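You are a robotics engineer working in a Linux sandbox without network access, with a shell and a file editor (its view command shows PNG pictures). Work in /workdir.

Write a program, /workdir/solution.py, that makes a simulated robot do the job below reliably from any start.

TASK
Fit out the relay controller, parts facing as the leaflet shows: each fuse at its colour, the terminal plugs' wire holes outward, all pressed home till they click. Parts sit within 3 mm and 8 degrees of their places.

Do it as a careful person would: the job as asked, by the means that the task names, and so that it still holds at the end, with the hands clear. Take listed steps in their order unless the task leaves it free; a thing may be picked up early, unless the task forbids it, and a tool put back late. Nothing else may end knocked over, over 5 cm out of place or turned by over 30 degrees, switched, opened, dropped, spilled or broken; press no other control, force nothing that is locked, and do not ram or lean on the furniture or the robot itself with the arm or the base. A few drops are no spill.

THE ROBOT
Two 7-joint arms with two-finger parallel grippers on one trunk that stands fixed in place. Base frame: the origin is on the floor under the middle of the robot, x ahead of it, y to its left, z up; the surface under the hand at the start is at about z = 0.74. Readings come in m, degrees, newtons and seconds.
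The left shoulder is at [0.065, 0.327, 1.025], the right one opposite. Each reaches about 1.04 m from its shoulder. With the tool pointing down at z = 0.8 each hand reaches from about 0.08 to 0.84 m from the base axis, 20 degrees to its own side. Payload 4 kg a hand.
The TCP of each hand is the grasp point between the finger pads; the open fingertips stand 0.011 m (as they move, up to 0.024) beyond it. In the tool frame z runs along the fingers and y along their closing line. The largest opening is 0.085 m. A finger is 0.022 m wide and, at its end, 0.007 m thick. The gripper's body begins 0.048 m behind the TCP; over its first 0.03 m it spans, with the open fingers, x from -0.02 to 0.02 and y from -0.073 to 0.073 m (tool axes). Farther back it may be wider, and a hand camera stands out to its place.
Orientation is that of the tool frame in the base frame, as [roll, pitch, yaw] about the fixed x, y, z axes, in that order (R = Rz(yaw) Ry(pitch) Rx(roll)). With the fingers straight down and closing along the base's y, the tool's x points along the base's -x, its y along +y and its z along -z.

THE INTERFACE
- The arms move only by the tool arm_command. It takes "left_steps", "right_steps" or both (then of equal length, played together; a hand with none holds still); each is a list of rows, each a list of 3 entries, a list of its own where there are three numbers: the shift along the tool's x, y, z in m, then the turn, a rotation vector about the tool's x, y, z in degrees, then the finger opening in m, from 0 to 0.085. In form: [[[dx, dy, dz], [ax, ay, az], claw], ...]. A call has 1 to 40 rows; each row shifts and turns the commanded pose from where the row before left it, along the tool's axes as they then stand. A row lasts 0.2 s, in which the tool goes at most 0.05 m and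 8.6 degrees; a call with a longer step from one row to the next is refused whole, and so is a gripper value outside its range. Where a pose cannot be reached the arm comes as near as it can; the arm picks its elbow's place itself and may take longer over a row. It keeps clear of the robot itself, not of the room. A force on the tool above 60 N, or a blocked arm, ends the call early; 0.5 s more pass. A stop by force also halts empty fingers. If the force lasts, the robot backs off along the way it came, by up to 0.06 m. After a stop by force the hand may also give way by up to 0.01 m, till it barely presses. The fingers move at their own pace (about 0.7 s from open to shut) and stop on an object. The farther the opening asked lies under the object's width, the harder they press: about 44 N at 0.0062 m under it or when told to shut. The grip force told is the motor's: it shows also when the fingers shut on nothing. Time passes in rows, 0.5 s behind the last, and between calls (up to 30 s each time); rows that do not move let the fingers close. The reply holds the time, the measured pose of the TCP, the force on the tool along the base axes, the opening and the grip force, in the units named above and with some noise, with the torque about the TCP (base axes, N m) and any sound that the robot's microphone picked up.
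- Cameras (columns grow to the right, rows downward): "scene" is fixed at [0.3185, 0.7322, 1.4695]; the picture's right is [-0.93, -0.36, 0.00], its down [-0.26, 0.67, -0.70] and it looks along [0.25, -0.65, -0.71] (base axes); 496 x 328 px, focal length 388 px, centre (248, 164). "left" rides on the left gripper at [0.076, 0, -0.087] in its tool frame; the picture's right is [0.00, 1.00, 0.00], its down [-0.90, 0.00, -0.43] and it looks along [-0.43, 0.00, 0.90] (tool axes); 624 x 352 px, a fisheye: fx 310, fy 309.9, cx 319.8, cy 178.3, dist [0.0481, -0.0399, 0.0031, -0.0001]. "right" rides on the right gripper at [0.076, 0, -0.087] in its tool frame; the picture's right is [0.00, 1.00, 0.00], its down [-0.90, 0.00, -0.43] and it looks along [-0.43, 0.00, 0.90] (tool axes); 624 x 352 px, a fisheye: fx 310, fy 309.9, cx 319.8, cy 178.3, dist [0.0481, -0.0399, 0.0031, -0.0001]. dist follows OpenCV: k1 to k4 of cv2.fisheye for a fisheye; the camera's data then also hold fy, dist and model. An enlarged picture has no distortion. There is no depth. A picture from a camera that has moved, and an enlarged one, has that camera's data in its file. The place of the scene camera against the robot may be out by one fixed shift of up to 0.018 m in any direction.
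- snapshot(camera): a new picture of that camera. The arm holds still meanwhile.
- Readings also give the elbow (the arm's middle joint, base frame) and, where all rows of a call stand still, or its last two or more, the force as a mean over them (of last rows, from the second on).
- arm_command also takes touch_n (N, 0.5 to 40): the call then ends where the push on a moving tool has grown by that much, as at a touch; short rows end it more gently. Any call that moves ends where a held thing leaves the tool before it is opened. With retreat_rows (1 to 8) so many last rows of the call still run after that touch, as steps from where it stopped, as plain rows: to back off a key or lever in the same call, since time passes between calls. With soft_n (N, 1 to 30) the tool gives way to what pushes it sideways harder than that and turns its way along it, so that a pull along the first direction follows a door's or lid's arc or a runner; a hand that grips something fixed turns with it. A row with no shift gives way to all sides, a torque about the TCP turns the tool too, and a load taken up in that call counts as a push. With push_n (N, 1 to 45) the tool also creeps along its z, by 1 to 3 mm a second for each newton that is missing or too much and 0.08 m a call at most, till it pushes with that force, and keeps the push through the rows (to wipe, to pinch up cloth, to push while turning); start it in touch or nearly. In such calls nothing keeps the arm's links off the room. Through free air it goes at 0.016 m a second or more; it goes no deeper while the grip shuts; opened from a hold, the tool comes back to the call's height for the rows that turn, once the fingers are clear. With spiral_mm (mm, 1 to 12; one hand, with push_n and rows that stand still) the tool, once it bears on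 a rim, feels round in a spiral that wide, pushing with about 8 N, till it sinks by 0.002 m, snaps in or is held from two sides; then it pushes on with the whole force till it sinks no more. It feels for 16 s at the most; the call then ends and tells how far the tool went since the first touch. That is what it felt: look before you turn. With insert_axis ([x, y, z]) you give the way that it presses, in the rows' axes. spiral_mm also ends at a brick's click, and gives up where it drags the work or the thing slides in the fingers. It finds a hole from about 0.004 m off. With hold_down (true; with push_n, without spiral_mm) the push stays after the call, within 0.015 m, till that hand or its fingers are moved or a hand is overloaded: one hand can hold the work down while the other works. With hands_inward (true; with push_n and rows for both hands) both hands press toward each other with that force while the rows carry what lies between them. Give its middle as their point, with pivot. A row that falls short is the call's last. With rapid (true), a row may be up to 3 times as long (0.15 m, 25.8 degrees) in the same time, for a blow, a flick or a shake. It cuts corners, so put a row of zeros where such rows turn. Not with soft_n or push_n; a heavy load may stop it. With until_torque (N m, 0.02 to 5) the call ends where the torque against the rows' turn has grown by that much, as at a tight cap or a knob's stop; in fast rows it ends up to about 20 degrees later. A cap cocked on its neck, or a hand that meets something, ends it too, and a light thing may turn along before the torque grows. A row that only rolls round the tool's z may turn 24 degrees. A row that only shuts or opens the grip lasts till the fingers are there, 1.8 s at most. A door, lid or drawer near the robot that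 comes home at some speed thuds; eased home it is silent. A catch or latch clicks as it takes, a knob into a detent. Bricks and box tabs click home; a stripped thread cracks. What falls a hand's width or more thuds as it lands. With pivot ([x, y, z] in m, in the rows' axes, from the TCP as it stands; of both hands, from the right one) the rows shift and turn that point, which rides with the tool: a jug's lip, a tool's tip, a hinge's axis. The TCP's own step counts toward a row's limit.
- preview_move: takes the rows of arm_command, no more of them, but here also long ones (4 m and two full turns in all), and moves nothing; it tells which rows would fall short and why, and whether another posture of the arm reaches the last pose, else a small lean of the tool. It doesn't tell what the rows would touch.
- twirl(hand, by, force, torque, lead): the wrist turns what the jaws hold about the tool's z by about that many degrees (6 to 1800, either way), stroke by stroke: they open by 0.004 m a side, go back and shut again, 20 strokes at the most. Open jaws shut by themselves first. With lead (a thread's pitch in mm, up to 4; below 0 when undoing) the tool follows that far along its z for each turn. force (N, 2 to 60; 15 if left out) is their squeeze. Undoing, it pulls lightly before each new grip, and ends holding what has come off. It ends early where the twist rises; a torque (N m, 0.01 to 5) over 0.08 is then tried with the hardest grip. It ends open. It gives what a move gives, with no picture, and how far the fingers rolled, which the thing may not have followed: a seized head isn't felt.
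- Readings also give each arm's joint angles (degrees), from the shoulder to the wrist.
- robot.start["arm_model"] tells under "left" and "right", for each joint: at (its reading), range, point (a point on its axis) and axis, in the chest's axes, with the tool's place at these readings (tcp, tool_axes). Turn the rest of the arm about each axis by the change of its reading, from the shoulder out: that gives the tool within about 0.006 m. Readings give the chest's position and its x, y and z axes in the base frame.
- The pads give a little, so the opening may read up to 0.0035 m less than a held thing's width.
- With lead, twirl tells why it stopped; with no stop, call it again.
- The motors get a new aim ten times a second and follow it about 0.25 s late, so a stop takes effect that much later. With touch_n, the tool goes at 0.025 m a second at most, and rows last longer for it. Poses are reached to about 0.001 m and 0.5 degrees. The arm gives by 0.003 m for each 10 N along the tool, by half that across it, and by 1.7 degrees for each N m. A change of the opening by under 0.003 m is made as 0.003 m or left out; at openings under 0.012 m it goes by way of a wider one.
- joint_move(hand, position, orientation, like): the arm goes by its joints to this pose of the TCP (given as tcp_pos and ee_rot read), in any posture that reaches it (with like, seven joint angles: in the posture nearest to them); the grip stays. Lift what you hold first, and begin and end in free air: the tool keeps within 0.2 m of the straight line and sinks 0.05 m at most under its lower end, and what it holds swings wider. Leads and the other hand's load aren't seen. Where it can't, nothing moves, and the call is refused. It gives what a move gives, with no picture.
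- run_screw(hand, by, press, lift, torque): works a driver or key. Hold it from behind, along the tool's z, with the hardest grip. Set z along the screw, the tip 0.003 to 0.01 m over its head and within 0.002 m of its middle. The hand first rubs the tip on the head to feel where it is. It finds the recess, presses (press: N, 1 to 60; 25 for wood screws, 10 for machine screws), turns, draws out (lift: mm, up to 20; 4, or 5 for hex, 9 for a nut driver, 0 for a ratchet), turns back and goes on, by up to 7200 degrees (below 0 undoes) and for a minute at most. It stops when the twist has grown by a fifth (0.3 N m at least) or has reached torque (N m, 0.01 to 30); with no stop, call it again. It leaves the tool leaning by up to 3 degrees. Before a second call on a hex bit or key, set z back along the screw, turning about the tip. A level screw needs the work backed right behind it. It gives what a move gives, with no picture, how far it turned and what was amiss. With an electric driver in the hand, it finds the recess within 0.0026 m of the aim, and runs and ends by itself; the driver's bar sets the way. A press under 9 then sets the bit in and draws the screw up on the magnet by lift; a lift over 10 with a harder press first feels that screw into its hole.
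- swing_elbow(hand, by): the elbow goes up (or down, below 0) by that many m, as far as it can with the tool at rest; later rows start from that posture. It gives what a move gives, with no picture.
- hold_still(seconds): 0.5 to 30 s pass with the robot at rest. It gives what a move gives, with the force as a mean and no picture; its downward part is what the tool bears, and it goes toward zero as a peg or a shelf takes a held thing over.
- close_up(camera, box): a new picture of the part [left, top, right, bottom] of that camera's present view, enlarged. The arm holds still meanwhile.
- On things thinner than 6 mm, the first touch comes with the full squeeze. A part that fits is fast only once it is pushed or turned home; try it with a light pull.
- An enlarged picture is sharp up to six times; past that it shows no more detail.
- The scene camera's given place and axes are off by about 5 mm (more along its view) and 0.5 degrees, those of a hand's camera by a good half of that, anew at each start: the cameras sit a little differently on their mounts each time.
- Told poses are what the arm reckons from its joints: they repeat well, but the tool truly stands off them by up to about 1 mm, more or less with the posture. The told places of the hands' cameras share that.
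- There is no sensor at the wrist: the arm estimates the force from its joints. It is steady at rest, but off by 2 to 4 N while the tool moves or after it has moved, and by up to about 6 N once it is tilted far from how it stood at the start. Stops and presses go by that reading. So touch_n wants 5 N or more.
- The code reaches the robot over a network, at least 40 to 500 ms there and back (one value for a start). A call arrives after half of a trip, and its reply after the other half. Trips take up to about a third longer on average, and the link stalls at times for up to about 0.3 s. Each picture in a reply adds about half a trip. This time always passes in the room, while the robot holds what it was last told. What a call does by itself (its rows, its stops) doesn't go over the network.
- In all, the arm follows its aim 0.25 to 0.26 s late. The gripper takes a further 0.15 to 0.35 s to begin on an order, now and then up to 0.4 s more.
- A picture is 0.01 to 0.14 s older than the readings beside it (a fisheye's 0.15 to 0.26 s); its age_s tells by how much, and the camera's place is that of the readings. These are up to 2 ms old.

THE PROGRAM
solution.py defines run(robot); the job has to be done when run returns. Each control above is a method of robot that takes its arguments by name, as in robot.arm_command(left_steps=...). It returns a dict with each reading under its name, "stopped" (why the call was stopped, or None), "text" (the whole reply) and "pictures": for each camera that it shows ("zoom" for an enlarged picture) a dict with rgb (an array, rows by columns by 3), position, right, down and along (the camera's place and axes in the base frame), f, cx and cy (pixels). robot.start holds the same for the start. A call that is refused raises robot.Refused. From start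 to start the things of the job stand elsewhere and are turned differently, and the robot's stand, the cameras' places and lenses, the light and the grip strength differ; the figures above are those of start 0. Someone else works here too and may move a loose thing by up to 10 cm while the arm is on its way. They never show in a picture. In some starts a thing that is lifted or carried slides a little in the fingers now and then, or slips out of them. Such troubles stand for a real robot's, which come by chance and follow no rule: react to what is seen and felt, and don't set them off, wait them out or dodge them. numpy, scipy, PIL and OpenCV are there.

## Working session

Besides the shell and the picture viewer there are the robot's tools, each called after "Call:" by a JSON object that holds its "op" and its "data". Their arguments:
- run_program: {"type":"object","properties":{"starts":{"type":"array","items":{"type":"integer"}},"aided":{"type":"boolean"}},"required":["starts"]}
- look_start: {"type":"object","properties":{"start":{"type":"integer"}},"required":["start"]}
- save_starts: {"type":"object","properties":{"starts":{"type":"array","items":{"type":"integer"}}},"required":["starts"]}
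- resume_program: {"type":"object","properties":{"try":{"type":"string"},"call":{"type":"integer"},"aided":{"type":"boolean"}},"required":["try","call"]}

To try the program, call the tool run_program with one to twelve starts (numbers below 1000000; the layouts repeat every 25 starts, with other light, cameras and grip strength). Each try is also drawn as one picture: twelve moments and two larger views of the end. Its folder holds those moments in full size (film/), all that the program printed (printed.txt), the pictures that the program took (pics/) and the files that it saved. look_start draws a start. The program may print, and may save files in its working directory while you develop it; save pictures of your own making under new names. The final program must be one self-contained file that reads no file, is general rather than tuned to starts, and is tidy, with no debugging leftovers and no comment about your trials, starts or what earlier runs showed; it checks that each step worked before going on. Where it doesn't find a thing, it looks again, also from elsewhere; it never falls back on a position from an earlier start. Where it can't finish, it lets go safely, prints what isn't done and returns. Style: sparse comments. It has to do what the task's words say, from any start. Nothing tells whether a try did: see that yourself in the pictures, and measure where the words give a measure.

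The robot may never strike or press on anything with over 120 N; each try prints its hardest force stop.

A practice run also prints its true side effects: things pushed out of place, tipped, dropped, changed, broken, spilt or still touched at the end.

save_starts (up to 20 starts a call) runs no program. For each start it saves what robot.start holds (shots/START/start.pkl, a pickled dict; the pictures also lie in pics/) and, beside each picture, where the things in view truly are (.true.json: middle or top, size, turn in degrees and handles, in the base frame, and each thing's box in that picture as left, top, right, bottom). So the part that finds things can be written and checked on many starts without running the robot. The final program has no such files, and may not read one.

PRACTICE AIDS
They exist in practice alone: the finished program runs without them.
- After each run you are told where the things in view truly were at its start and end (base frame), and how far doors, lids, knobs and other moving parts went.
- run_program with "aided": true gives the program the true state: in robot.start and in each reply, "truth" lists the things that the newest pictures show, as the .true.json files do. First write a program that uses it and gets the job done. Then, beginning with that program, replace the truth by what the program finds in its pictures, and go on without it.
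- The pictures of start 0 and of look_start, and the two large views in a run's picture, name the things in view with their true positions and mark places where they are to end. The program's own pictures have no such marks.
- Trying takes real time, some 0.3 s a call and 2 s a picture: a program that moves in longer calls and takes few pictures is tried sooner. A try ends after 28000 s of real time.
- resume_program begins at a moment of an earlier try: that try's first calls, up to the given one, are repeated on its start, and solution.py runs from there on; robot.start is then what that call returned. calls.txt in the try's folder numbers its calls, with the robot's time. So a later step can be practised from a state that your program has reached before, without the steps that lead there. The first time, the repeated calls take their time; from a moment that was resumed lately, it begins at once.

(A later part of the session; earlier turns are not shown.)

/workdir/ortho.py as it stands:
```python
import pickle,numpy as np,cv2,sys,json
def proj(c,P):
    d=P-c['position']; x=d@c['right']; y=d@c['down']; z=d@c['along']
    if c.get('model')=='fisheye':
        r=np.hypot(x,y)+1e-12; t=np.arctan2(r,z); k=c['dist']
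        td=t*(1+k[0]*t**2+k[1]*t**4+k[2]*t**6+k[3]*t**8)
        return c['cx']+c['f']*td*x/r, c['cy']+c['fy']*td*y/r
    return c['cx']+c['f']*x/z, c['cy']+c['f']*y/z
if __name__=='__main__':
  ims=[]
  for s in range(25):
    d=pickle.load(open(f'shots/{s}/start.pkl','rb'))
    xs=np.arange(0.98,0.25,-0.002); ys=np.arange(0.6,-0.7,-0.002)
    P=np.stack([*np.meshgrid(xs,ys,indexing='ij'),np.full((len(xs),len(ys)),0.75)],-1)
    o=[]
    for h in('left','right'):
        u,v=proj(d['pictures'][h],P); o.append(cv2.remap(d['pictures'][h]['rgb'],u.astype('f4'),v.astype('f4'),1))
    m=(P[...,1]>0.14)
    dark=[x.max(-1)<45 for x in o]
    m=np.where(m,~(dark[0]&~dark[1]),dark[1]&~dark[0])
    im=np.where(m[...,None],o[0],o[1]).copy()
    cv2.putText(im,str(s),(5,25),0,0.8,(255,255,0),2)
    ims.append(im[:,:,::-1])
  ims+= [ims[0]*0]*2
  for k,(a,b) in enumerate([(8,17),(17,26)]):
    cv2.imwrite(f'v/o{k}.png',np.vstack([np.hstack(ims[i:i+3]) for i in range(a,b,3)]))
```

View /workdir/v/a.png

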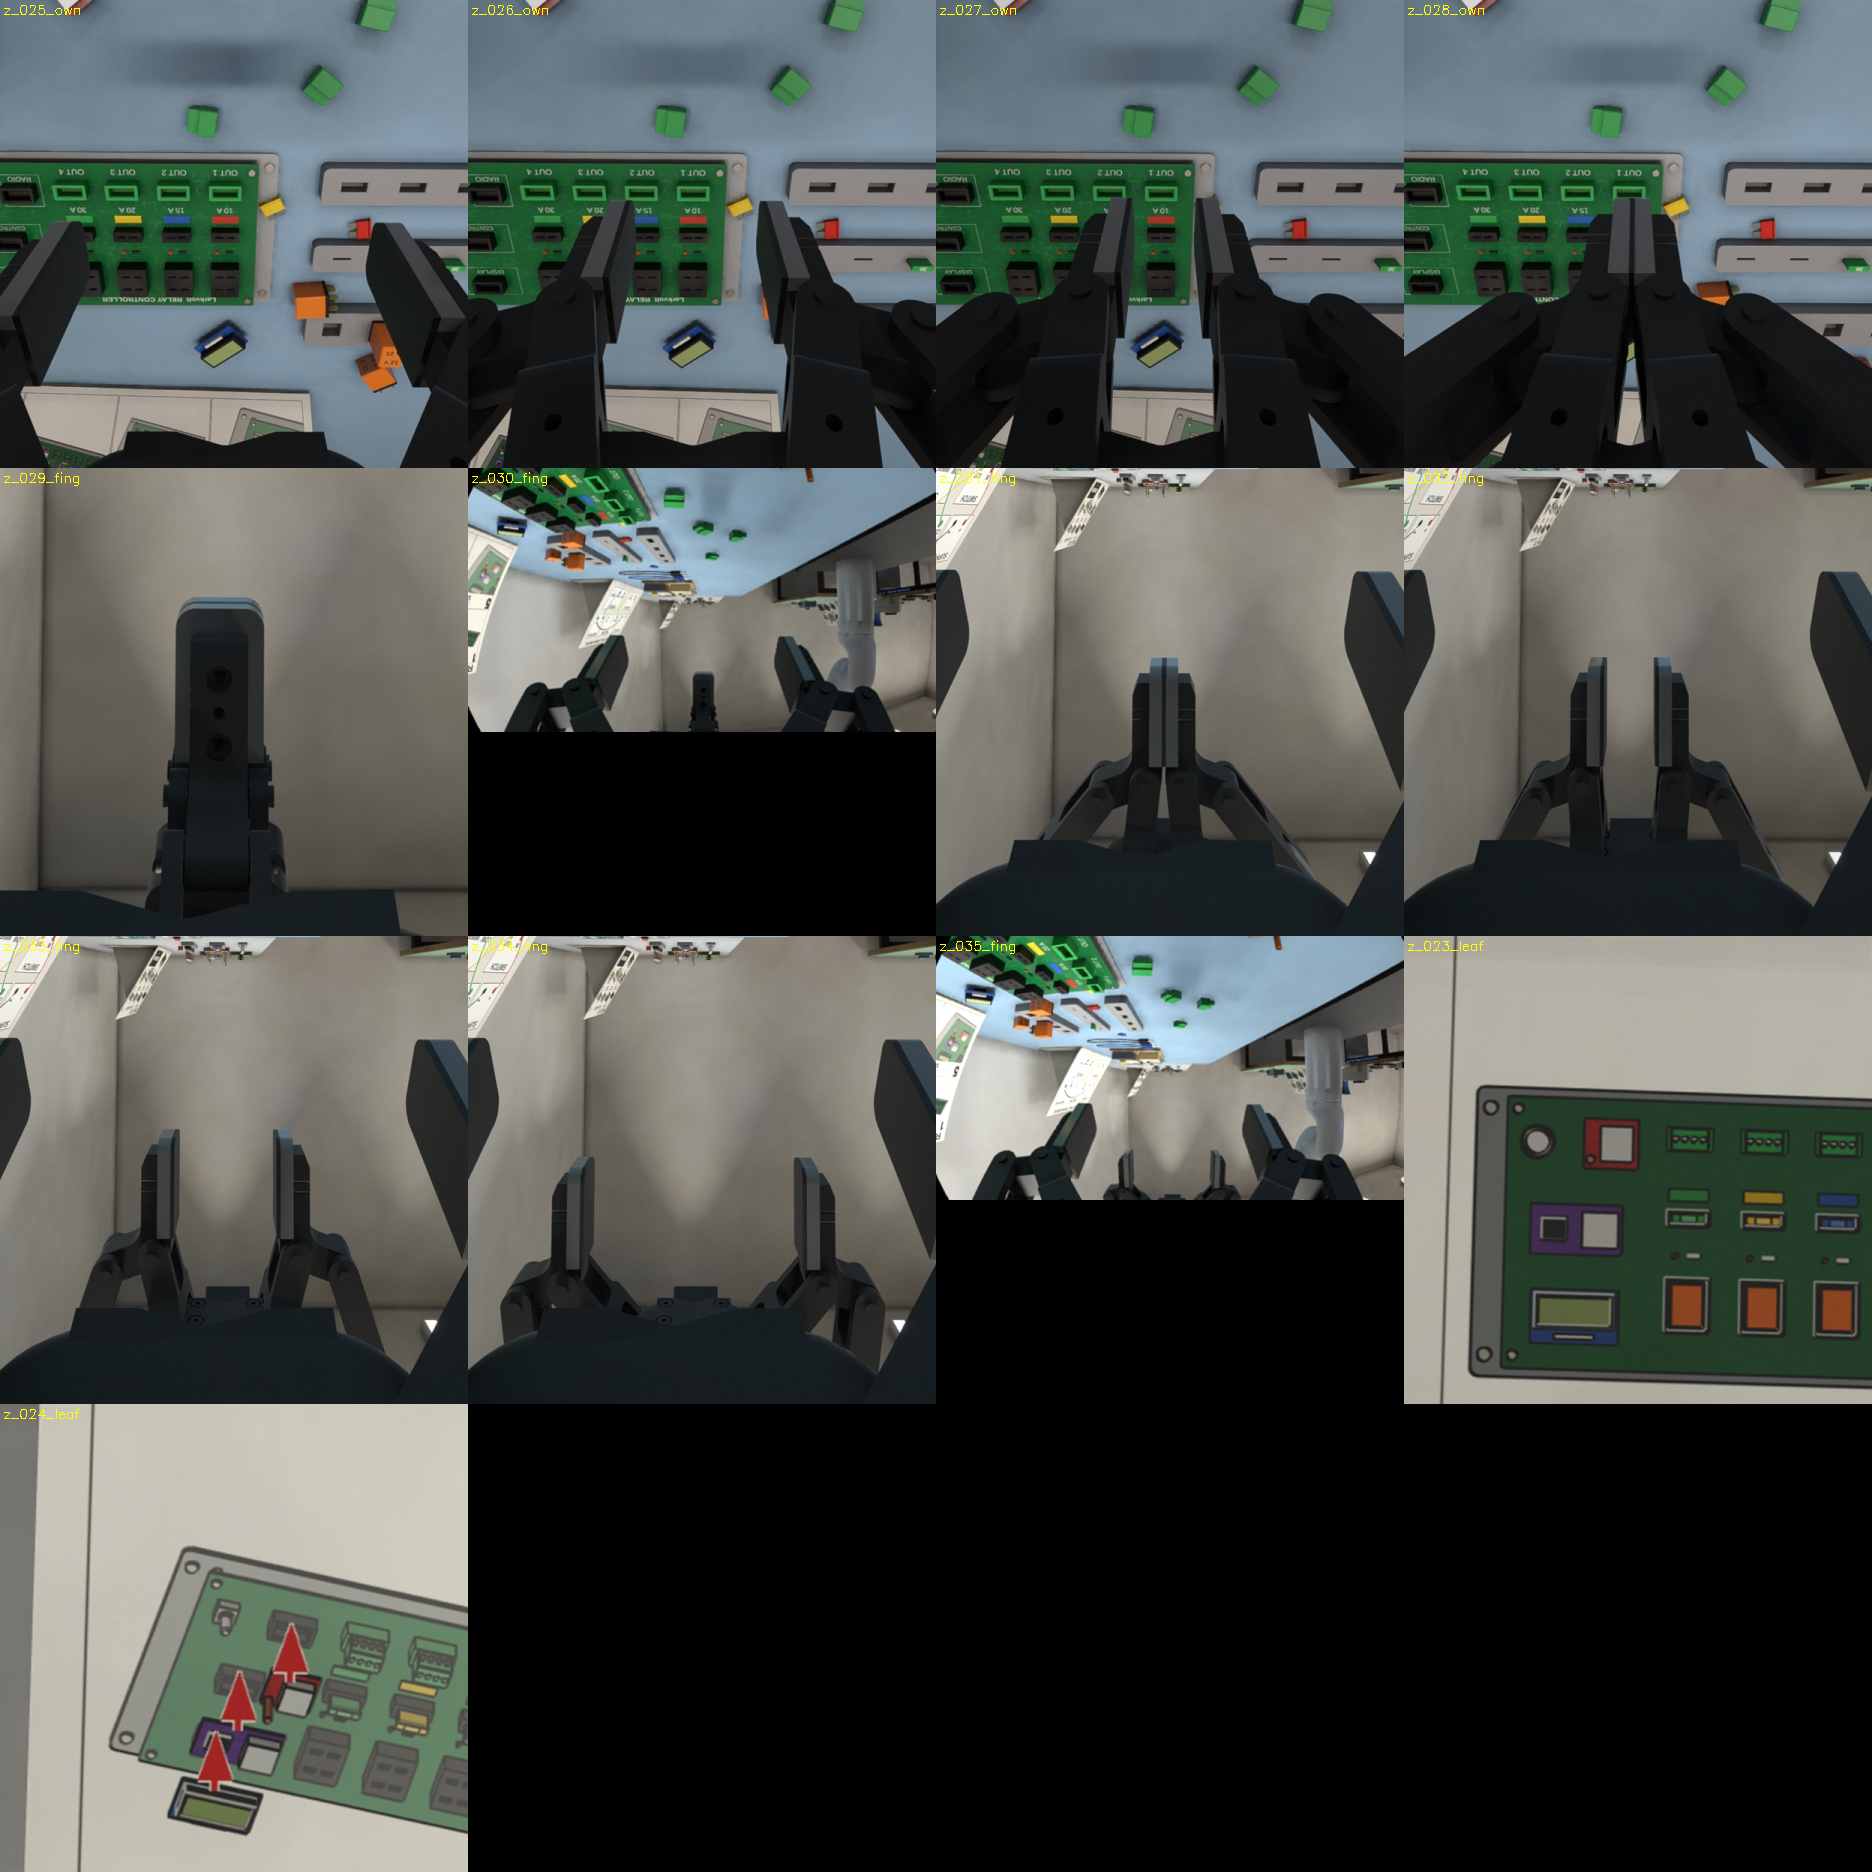

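View /workdir/v/b.png

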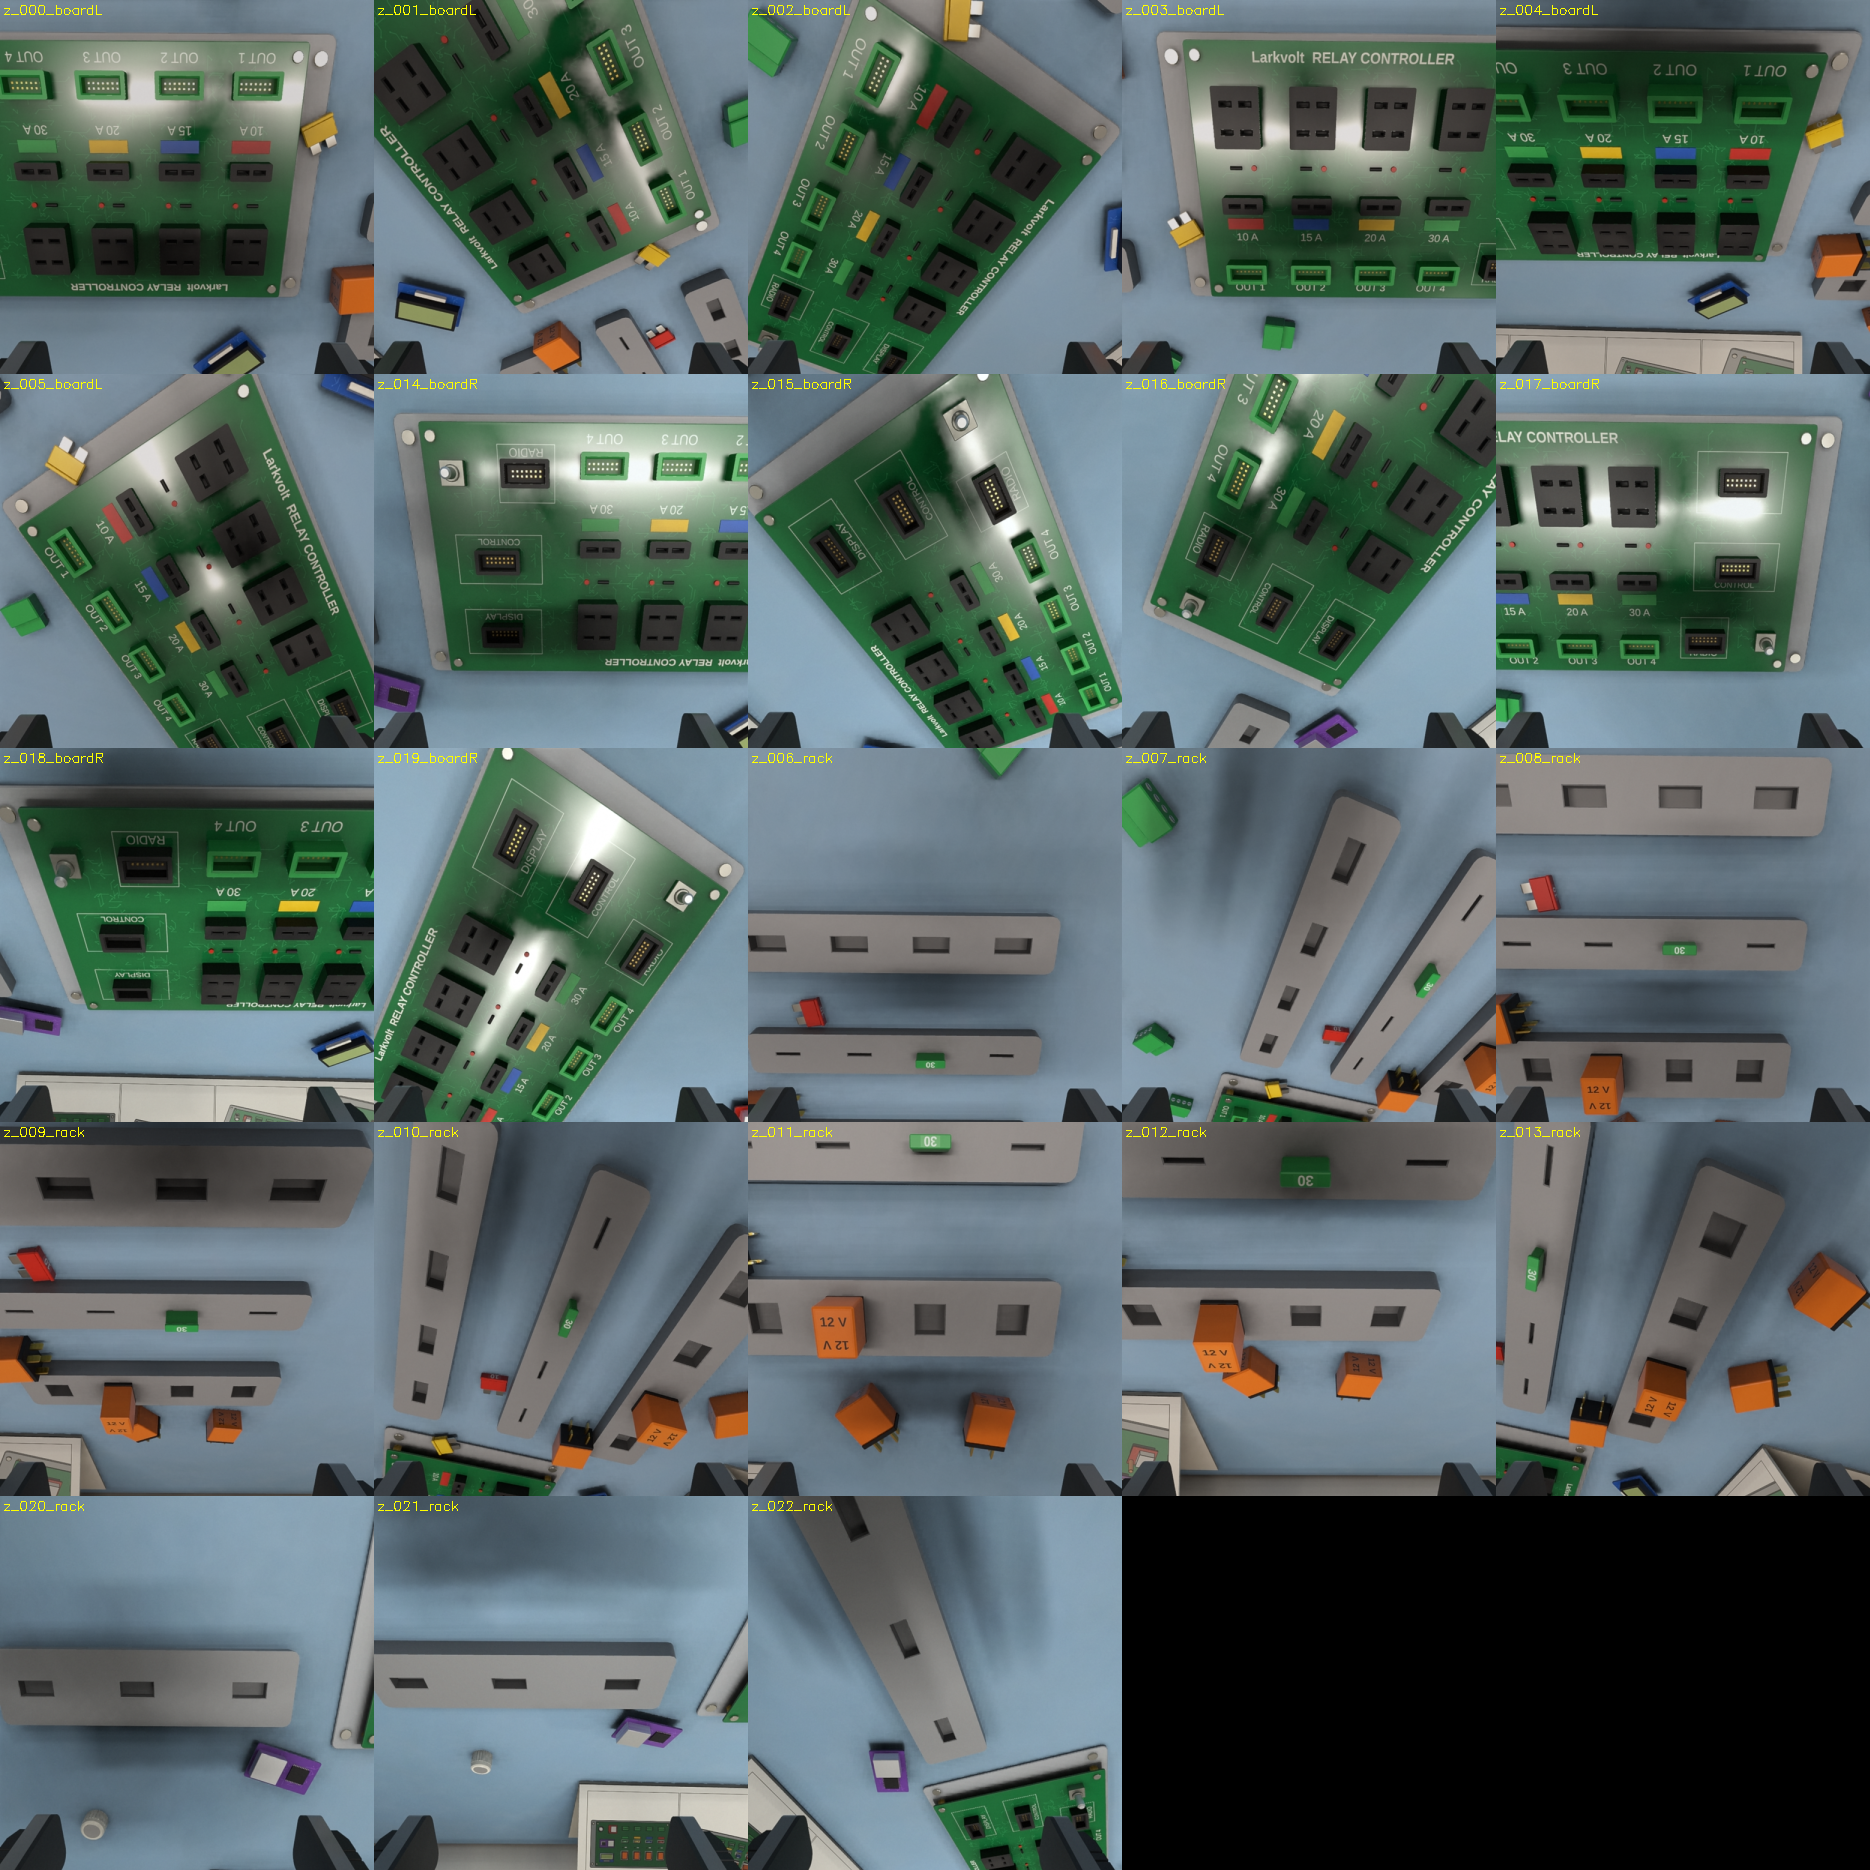

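```bash
cd /workdir; cat > t_orth.py <<'E'
import pickle,glob,numpy as np,cv2,sys
from ortho import proj
def load(f):
    c=pickle.load(open(f,'rb')); c['rgb']=cv2.imread(f[:-4]+'.png'); return c
def orth(c,z,x0,x1,y0,y1,res):
    xs=np.arange(x1,x0,-res); ys=np.arange(y1,y0,-res)
    P=np.stack([*np.meshgrid(xs,ys,indexing='ij'),np.full((len(xs),len(ys)),z)],-1)
    u,v=proj(c,P); return cv2.remap(c['rgb'],u.astype('f4'),v.astype('f4'),cv2.INTER_CUBIC)
if __name__=='__main__':
    R='runs/006_start0/'
    C=[load(f) for f in sorted(glob.glob(R+'z_*boardL.pkl'))]
    for name,box in [('labels',(0.522,0.548,0.0,0.1)),('text',(0.63,0.65,0.0,0.1))]:
      for z in np.arange(0.746,0.756,0.001):
        I=[cv2.cvtColor(orth(c,z,*box,0.0002),6).astype('f4') for c in C]
        I=[i-cv2.GaussianBlur(i,(0,0),5) for i in I]
        sh=[cv2.phaseCorrelate(I[0],i)[0] for i in I[1:]]
        print(name,round(z,4),np.round(np.array(sh).ravel()*0.2,1))
    a=orth(C[3],0.751,0.48,0.66,-0.16,0.14,0.0002); b=orth(load(R+'z_017_boardR.pkl'),0.751,0.48,0.66,-0.16,0.14,0.0002)
    a[:,750:]=b[:,750:]
    for k in range(0,1500,50):
        cv2.line(a,(k,0),(k,8),(0,255,255),1); cv2.putText(a,str(round(140-k*0.2)),(k-8,20),0,0.35,(0,255,255),1)
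    for k in range(0,900,50):
        cv2.line(a,(0,k),(8,k),(0,255,255),1); cv2.putText(a,str(round(660-k*0.2)),(10,k+4),0,0.35,(0,255,255),1)
    cv2.imwrite('v/a.png',a)
E
python3 t_orth.py
```

```text
labels 0.746 [-2.9 -0.6  1.8  1.3 -2.6  3.3 -0.  -4.3 -0.6  3.6]
labels 0.747 [-2.6 -0.6  1.5  1.3 -2.6  2.9 -0.  -3.6 -0.7  3.4]
labels 0.748 [-2.3 -0.6  1.1  1.3 -2.6  2.5 -0.  -3.  -0.9  3. ]
labels 0.749 [-1.9 -0.6  0.8  1.2 -2.6  2.1  0.  -2.5 -1.1  2.7]
labels 0.75 [-1.5 -0.6  0.5  1.2 -2.6  1.6  0.1 -1.8 -1.3  2.5]
labels 0.751 [-1.2 -0.6  0.2  1.2 -2.5  1.2  0.1 -1.2 -1.4  2.1]
labels 0.752 [-0.9 -0.7 -0.3  1.3 -2.5  0.8  0.1 -0.6 -1.6  1.8]
labels 0.753 [-0.5 -0.7 -0.5  1.2 -2.5  0.4  0.1  0.1 -1.7  1.5]
labels 0.754 [-0.2 -0.7 -0.9  1.2 -2.6  0.   0.2  0.7 -2.   1.2]
labels 0.755 [ 0.3 -0.7 -1.2  1.1 -2.6 -0.4  0.2  1.3 -2.1  0.9]
labels 0.756 [ 0.5 -0.8 -1.5  1.1 -2.5 -0.8  0.2  2.  -2.3  0.6]
text 0.746 [-2.9 -0.9  1.9  1.   0.   0.7  0.1 -5.5  0.2 -8.5]
text 0.747 [-2.6 -0.6  2.9 -1.  -0.1  0.5  0.1 -4.7  0.6 -8.6]
text 0.748 [-2.2 -0.8  1.   1.7  0.3 -0.6  0.1 -4.   0.2 -8.5]
text 0.749 [-1.9 -0.5  0.2  2.3 -2.6  0.1  0.2 -3.2  0.2 -8.8]
text 0.75 [-1.7 -0.6  0.4  1.   1.2  1.1  0.2 -2.4 -0.1 -9.3]
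text 0.751 [-1.2 -0.6 21.5 -6.  -0.4 -1.7  0.2 -1.5 -0.4 -9.3]
text 0.752 [ -1.   -0.6   0.1   0.8  -2.5   0.4   0.5  -0.7  -1.9 -10. ]
text 0.753 [ -0.7  -0.4   0.    1.   -2.4   0.3   0.1  -0.1  -4.9 -12.2]
text 0.754 [ -0.2  -0.7  -0.    1.   -2.6   0.5  -0.2   0.1 -38.   -0.2]
text 0.755 [43.3  0.   0.1  1.9 -2.6  0.2  0.2 -0.2  0.9  1.9]
text 0.756 [43.5 -0.6 -0.   1.1 -2.2 -0.1 -0.2  0.4  1.5  1.7]
```

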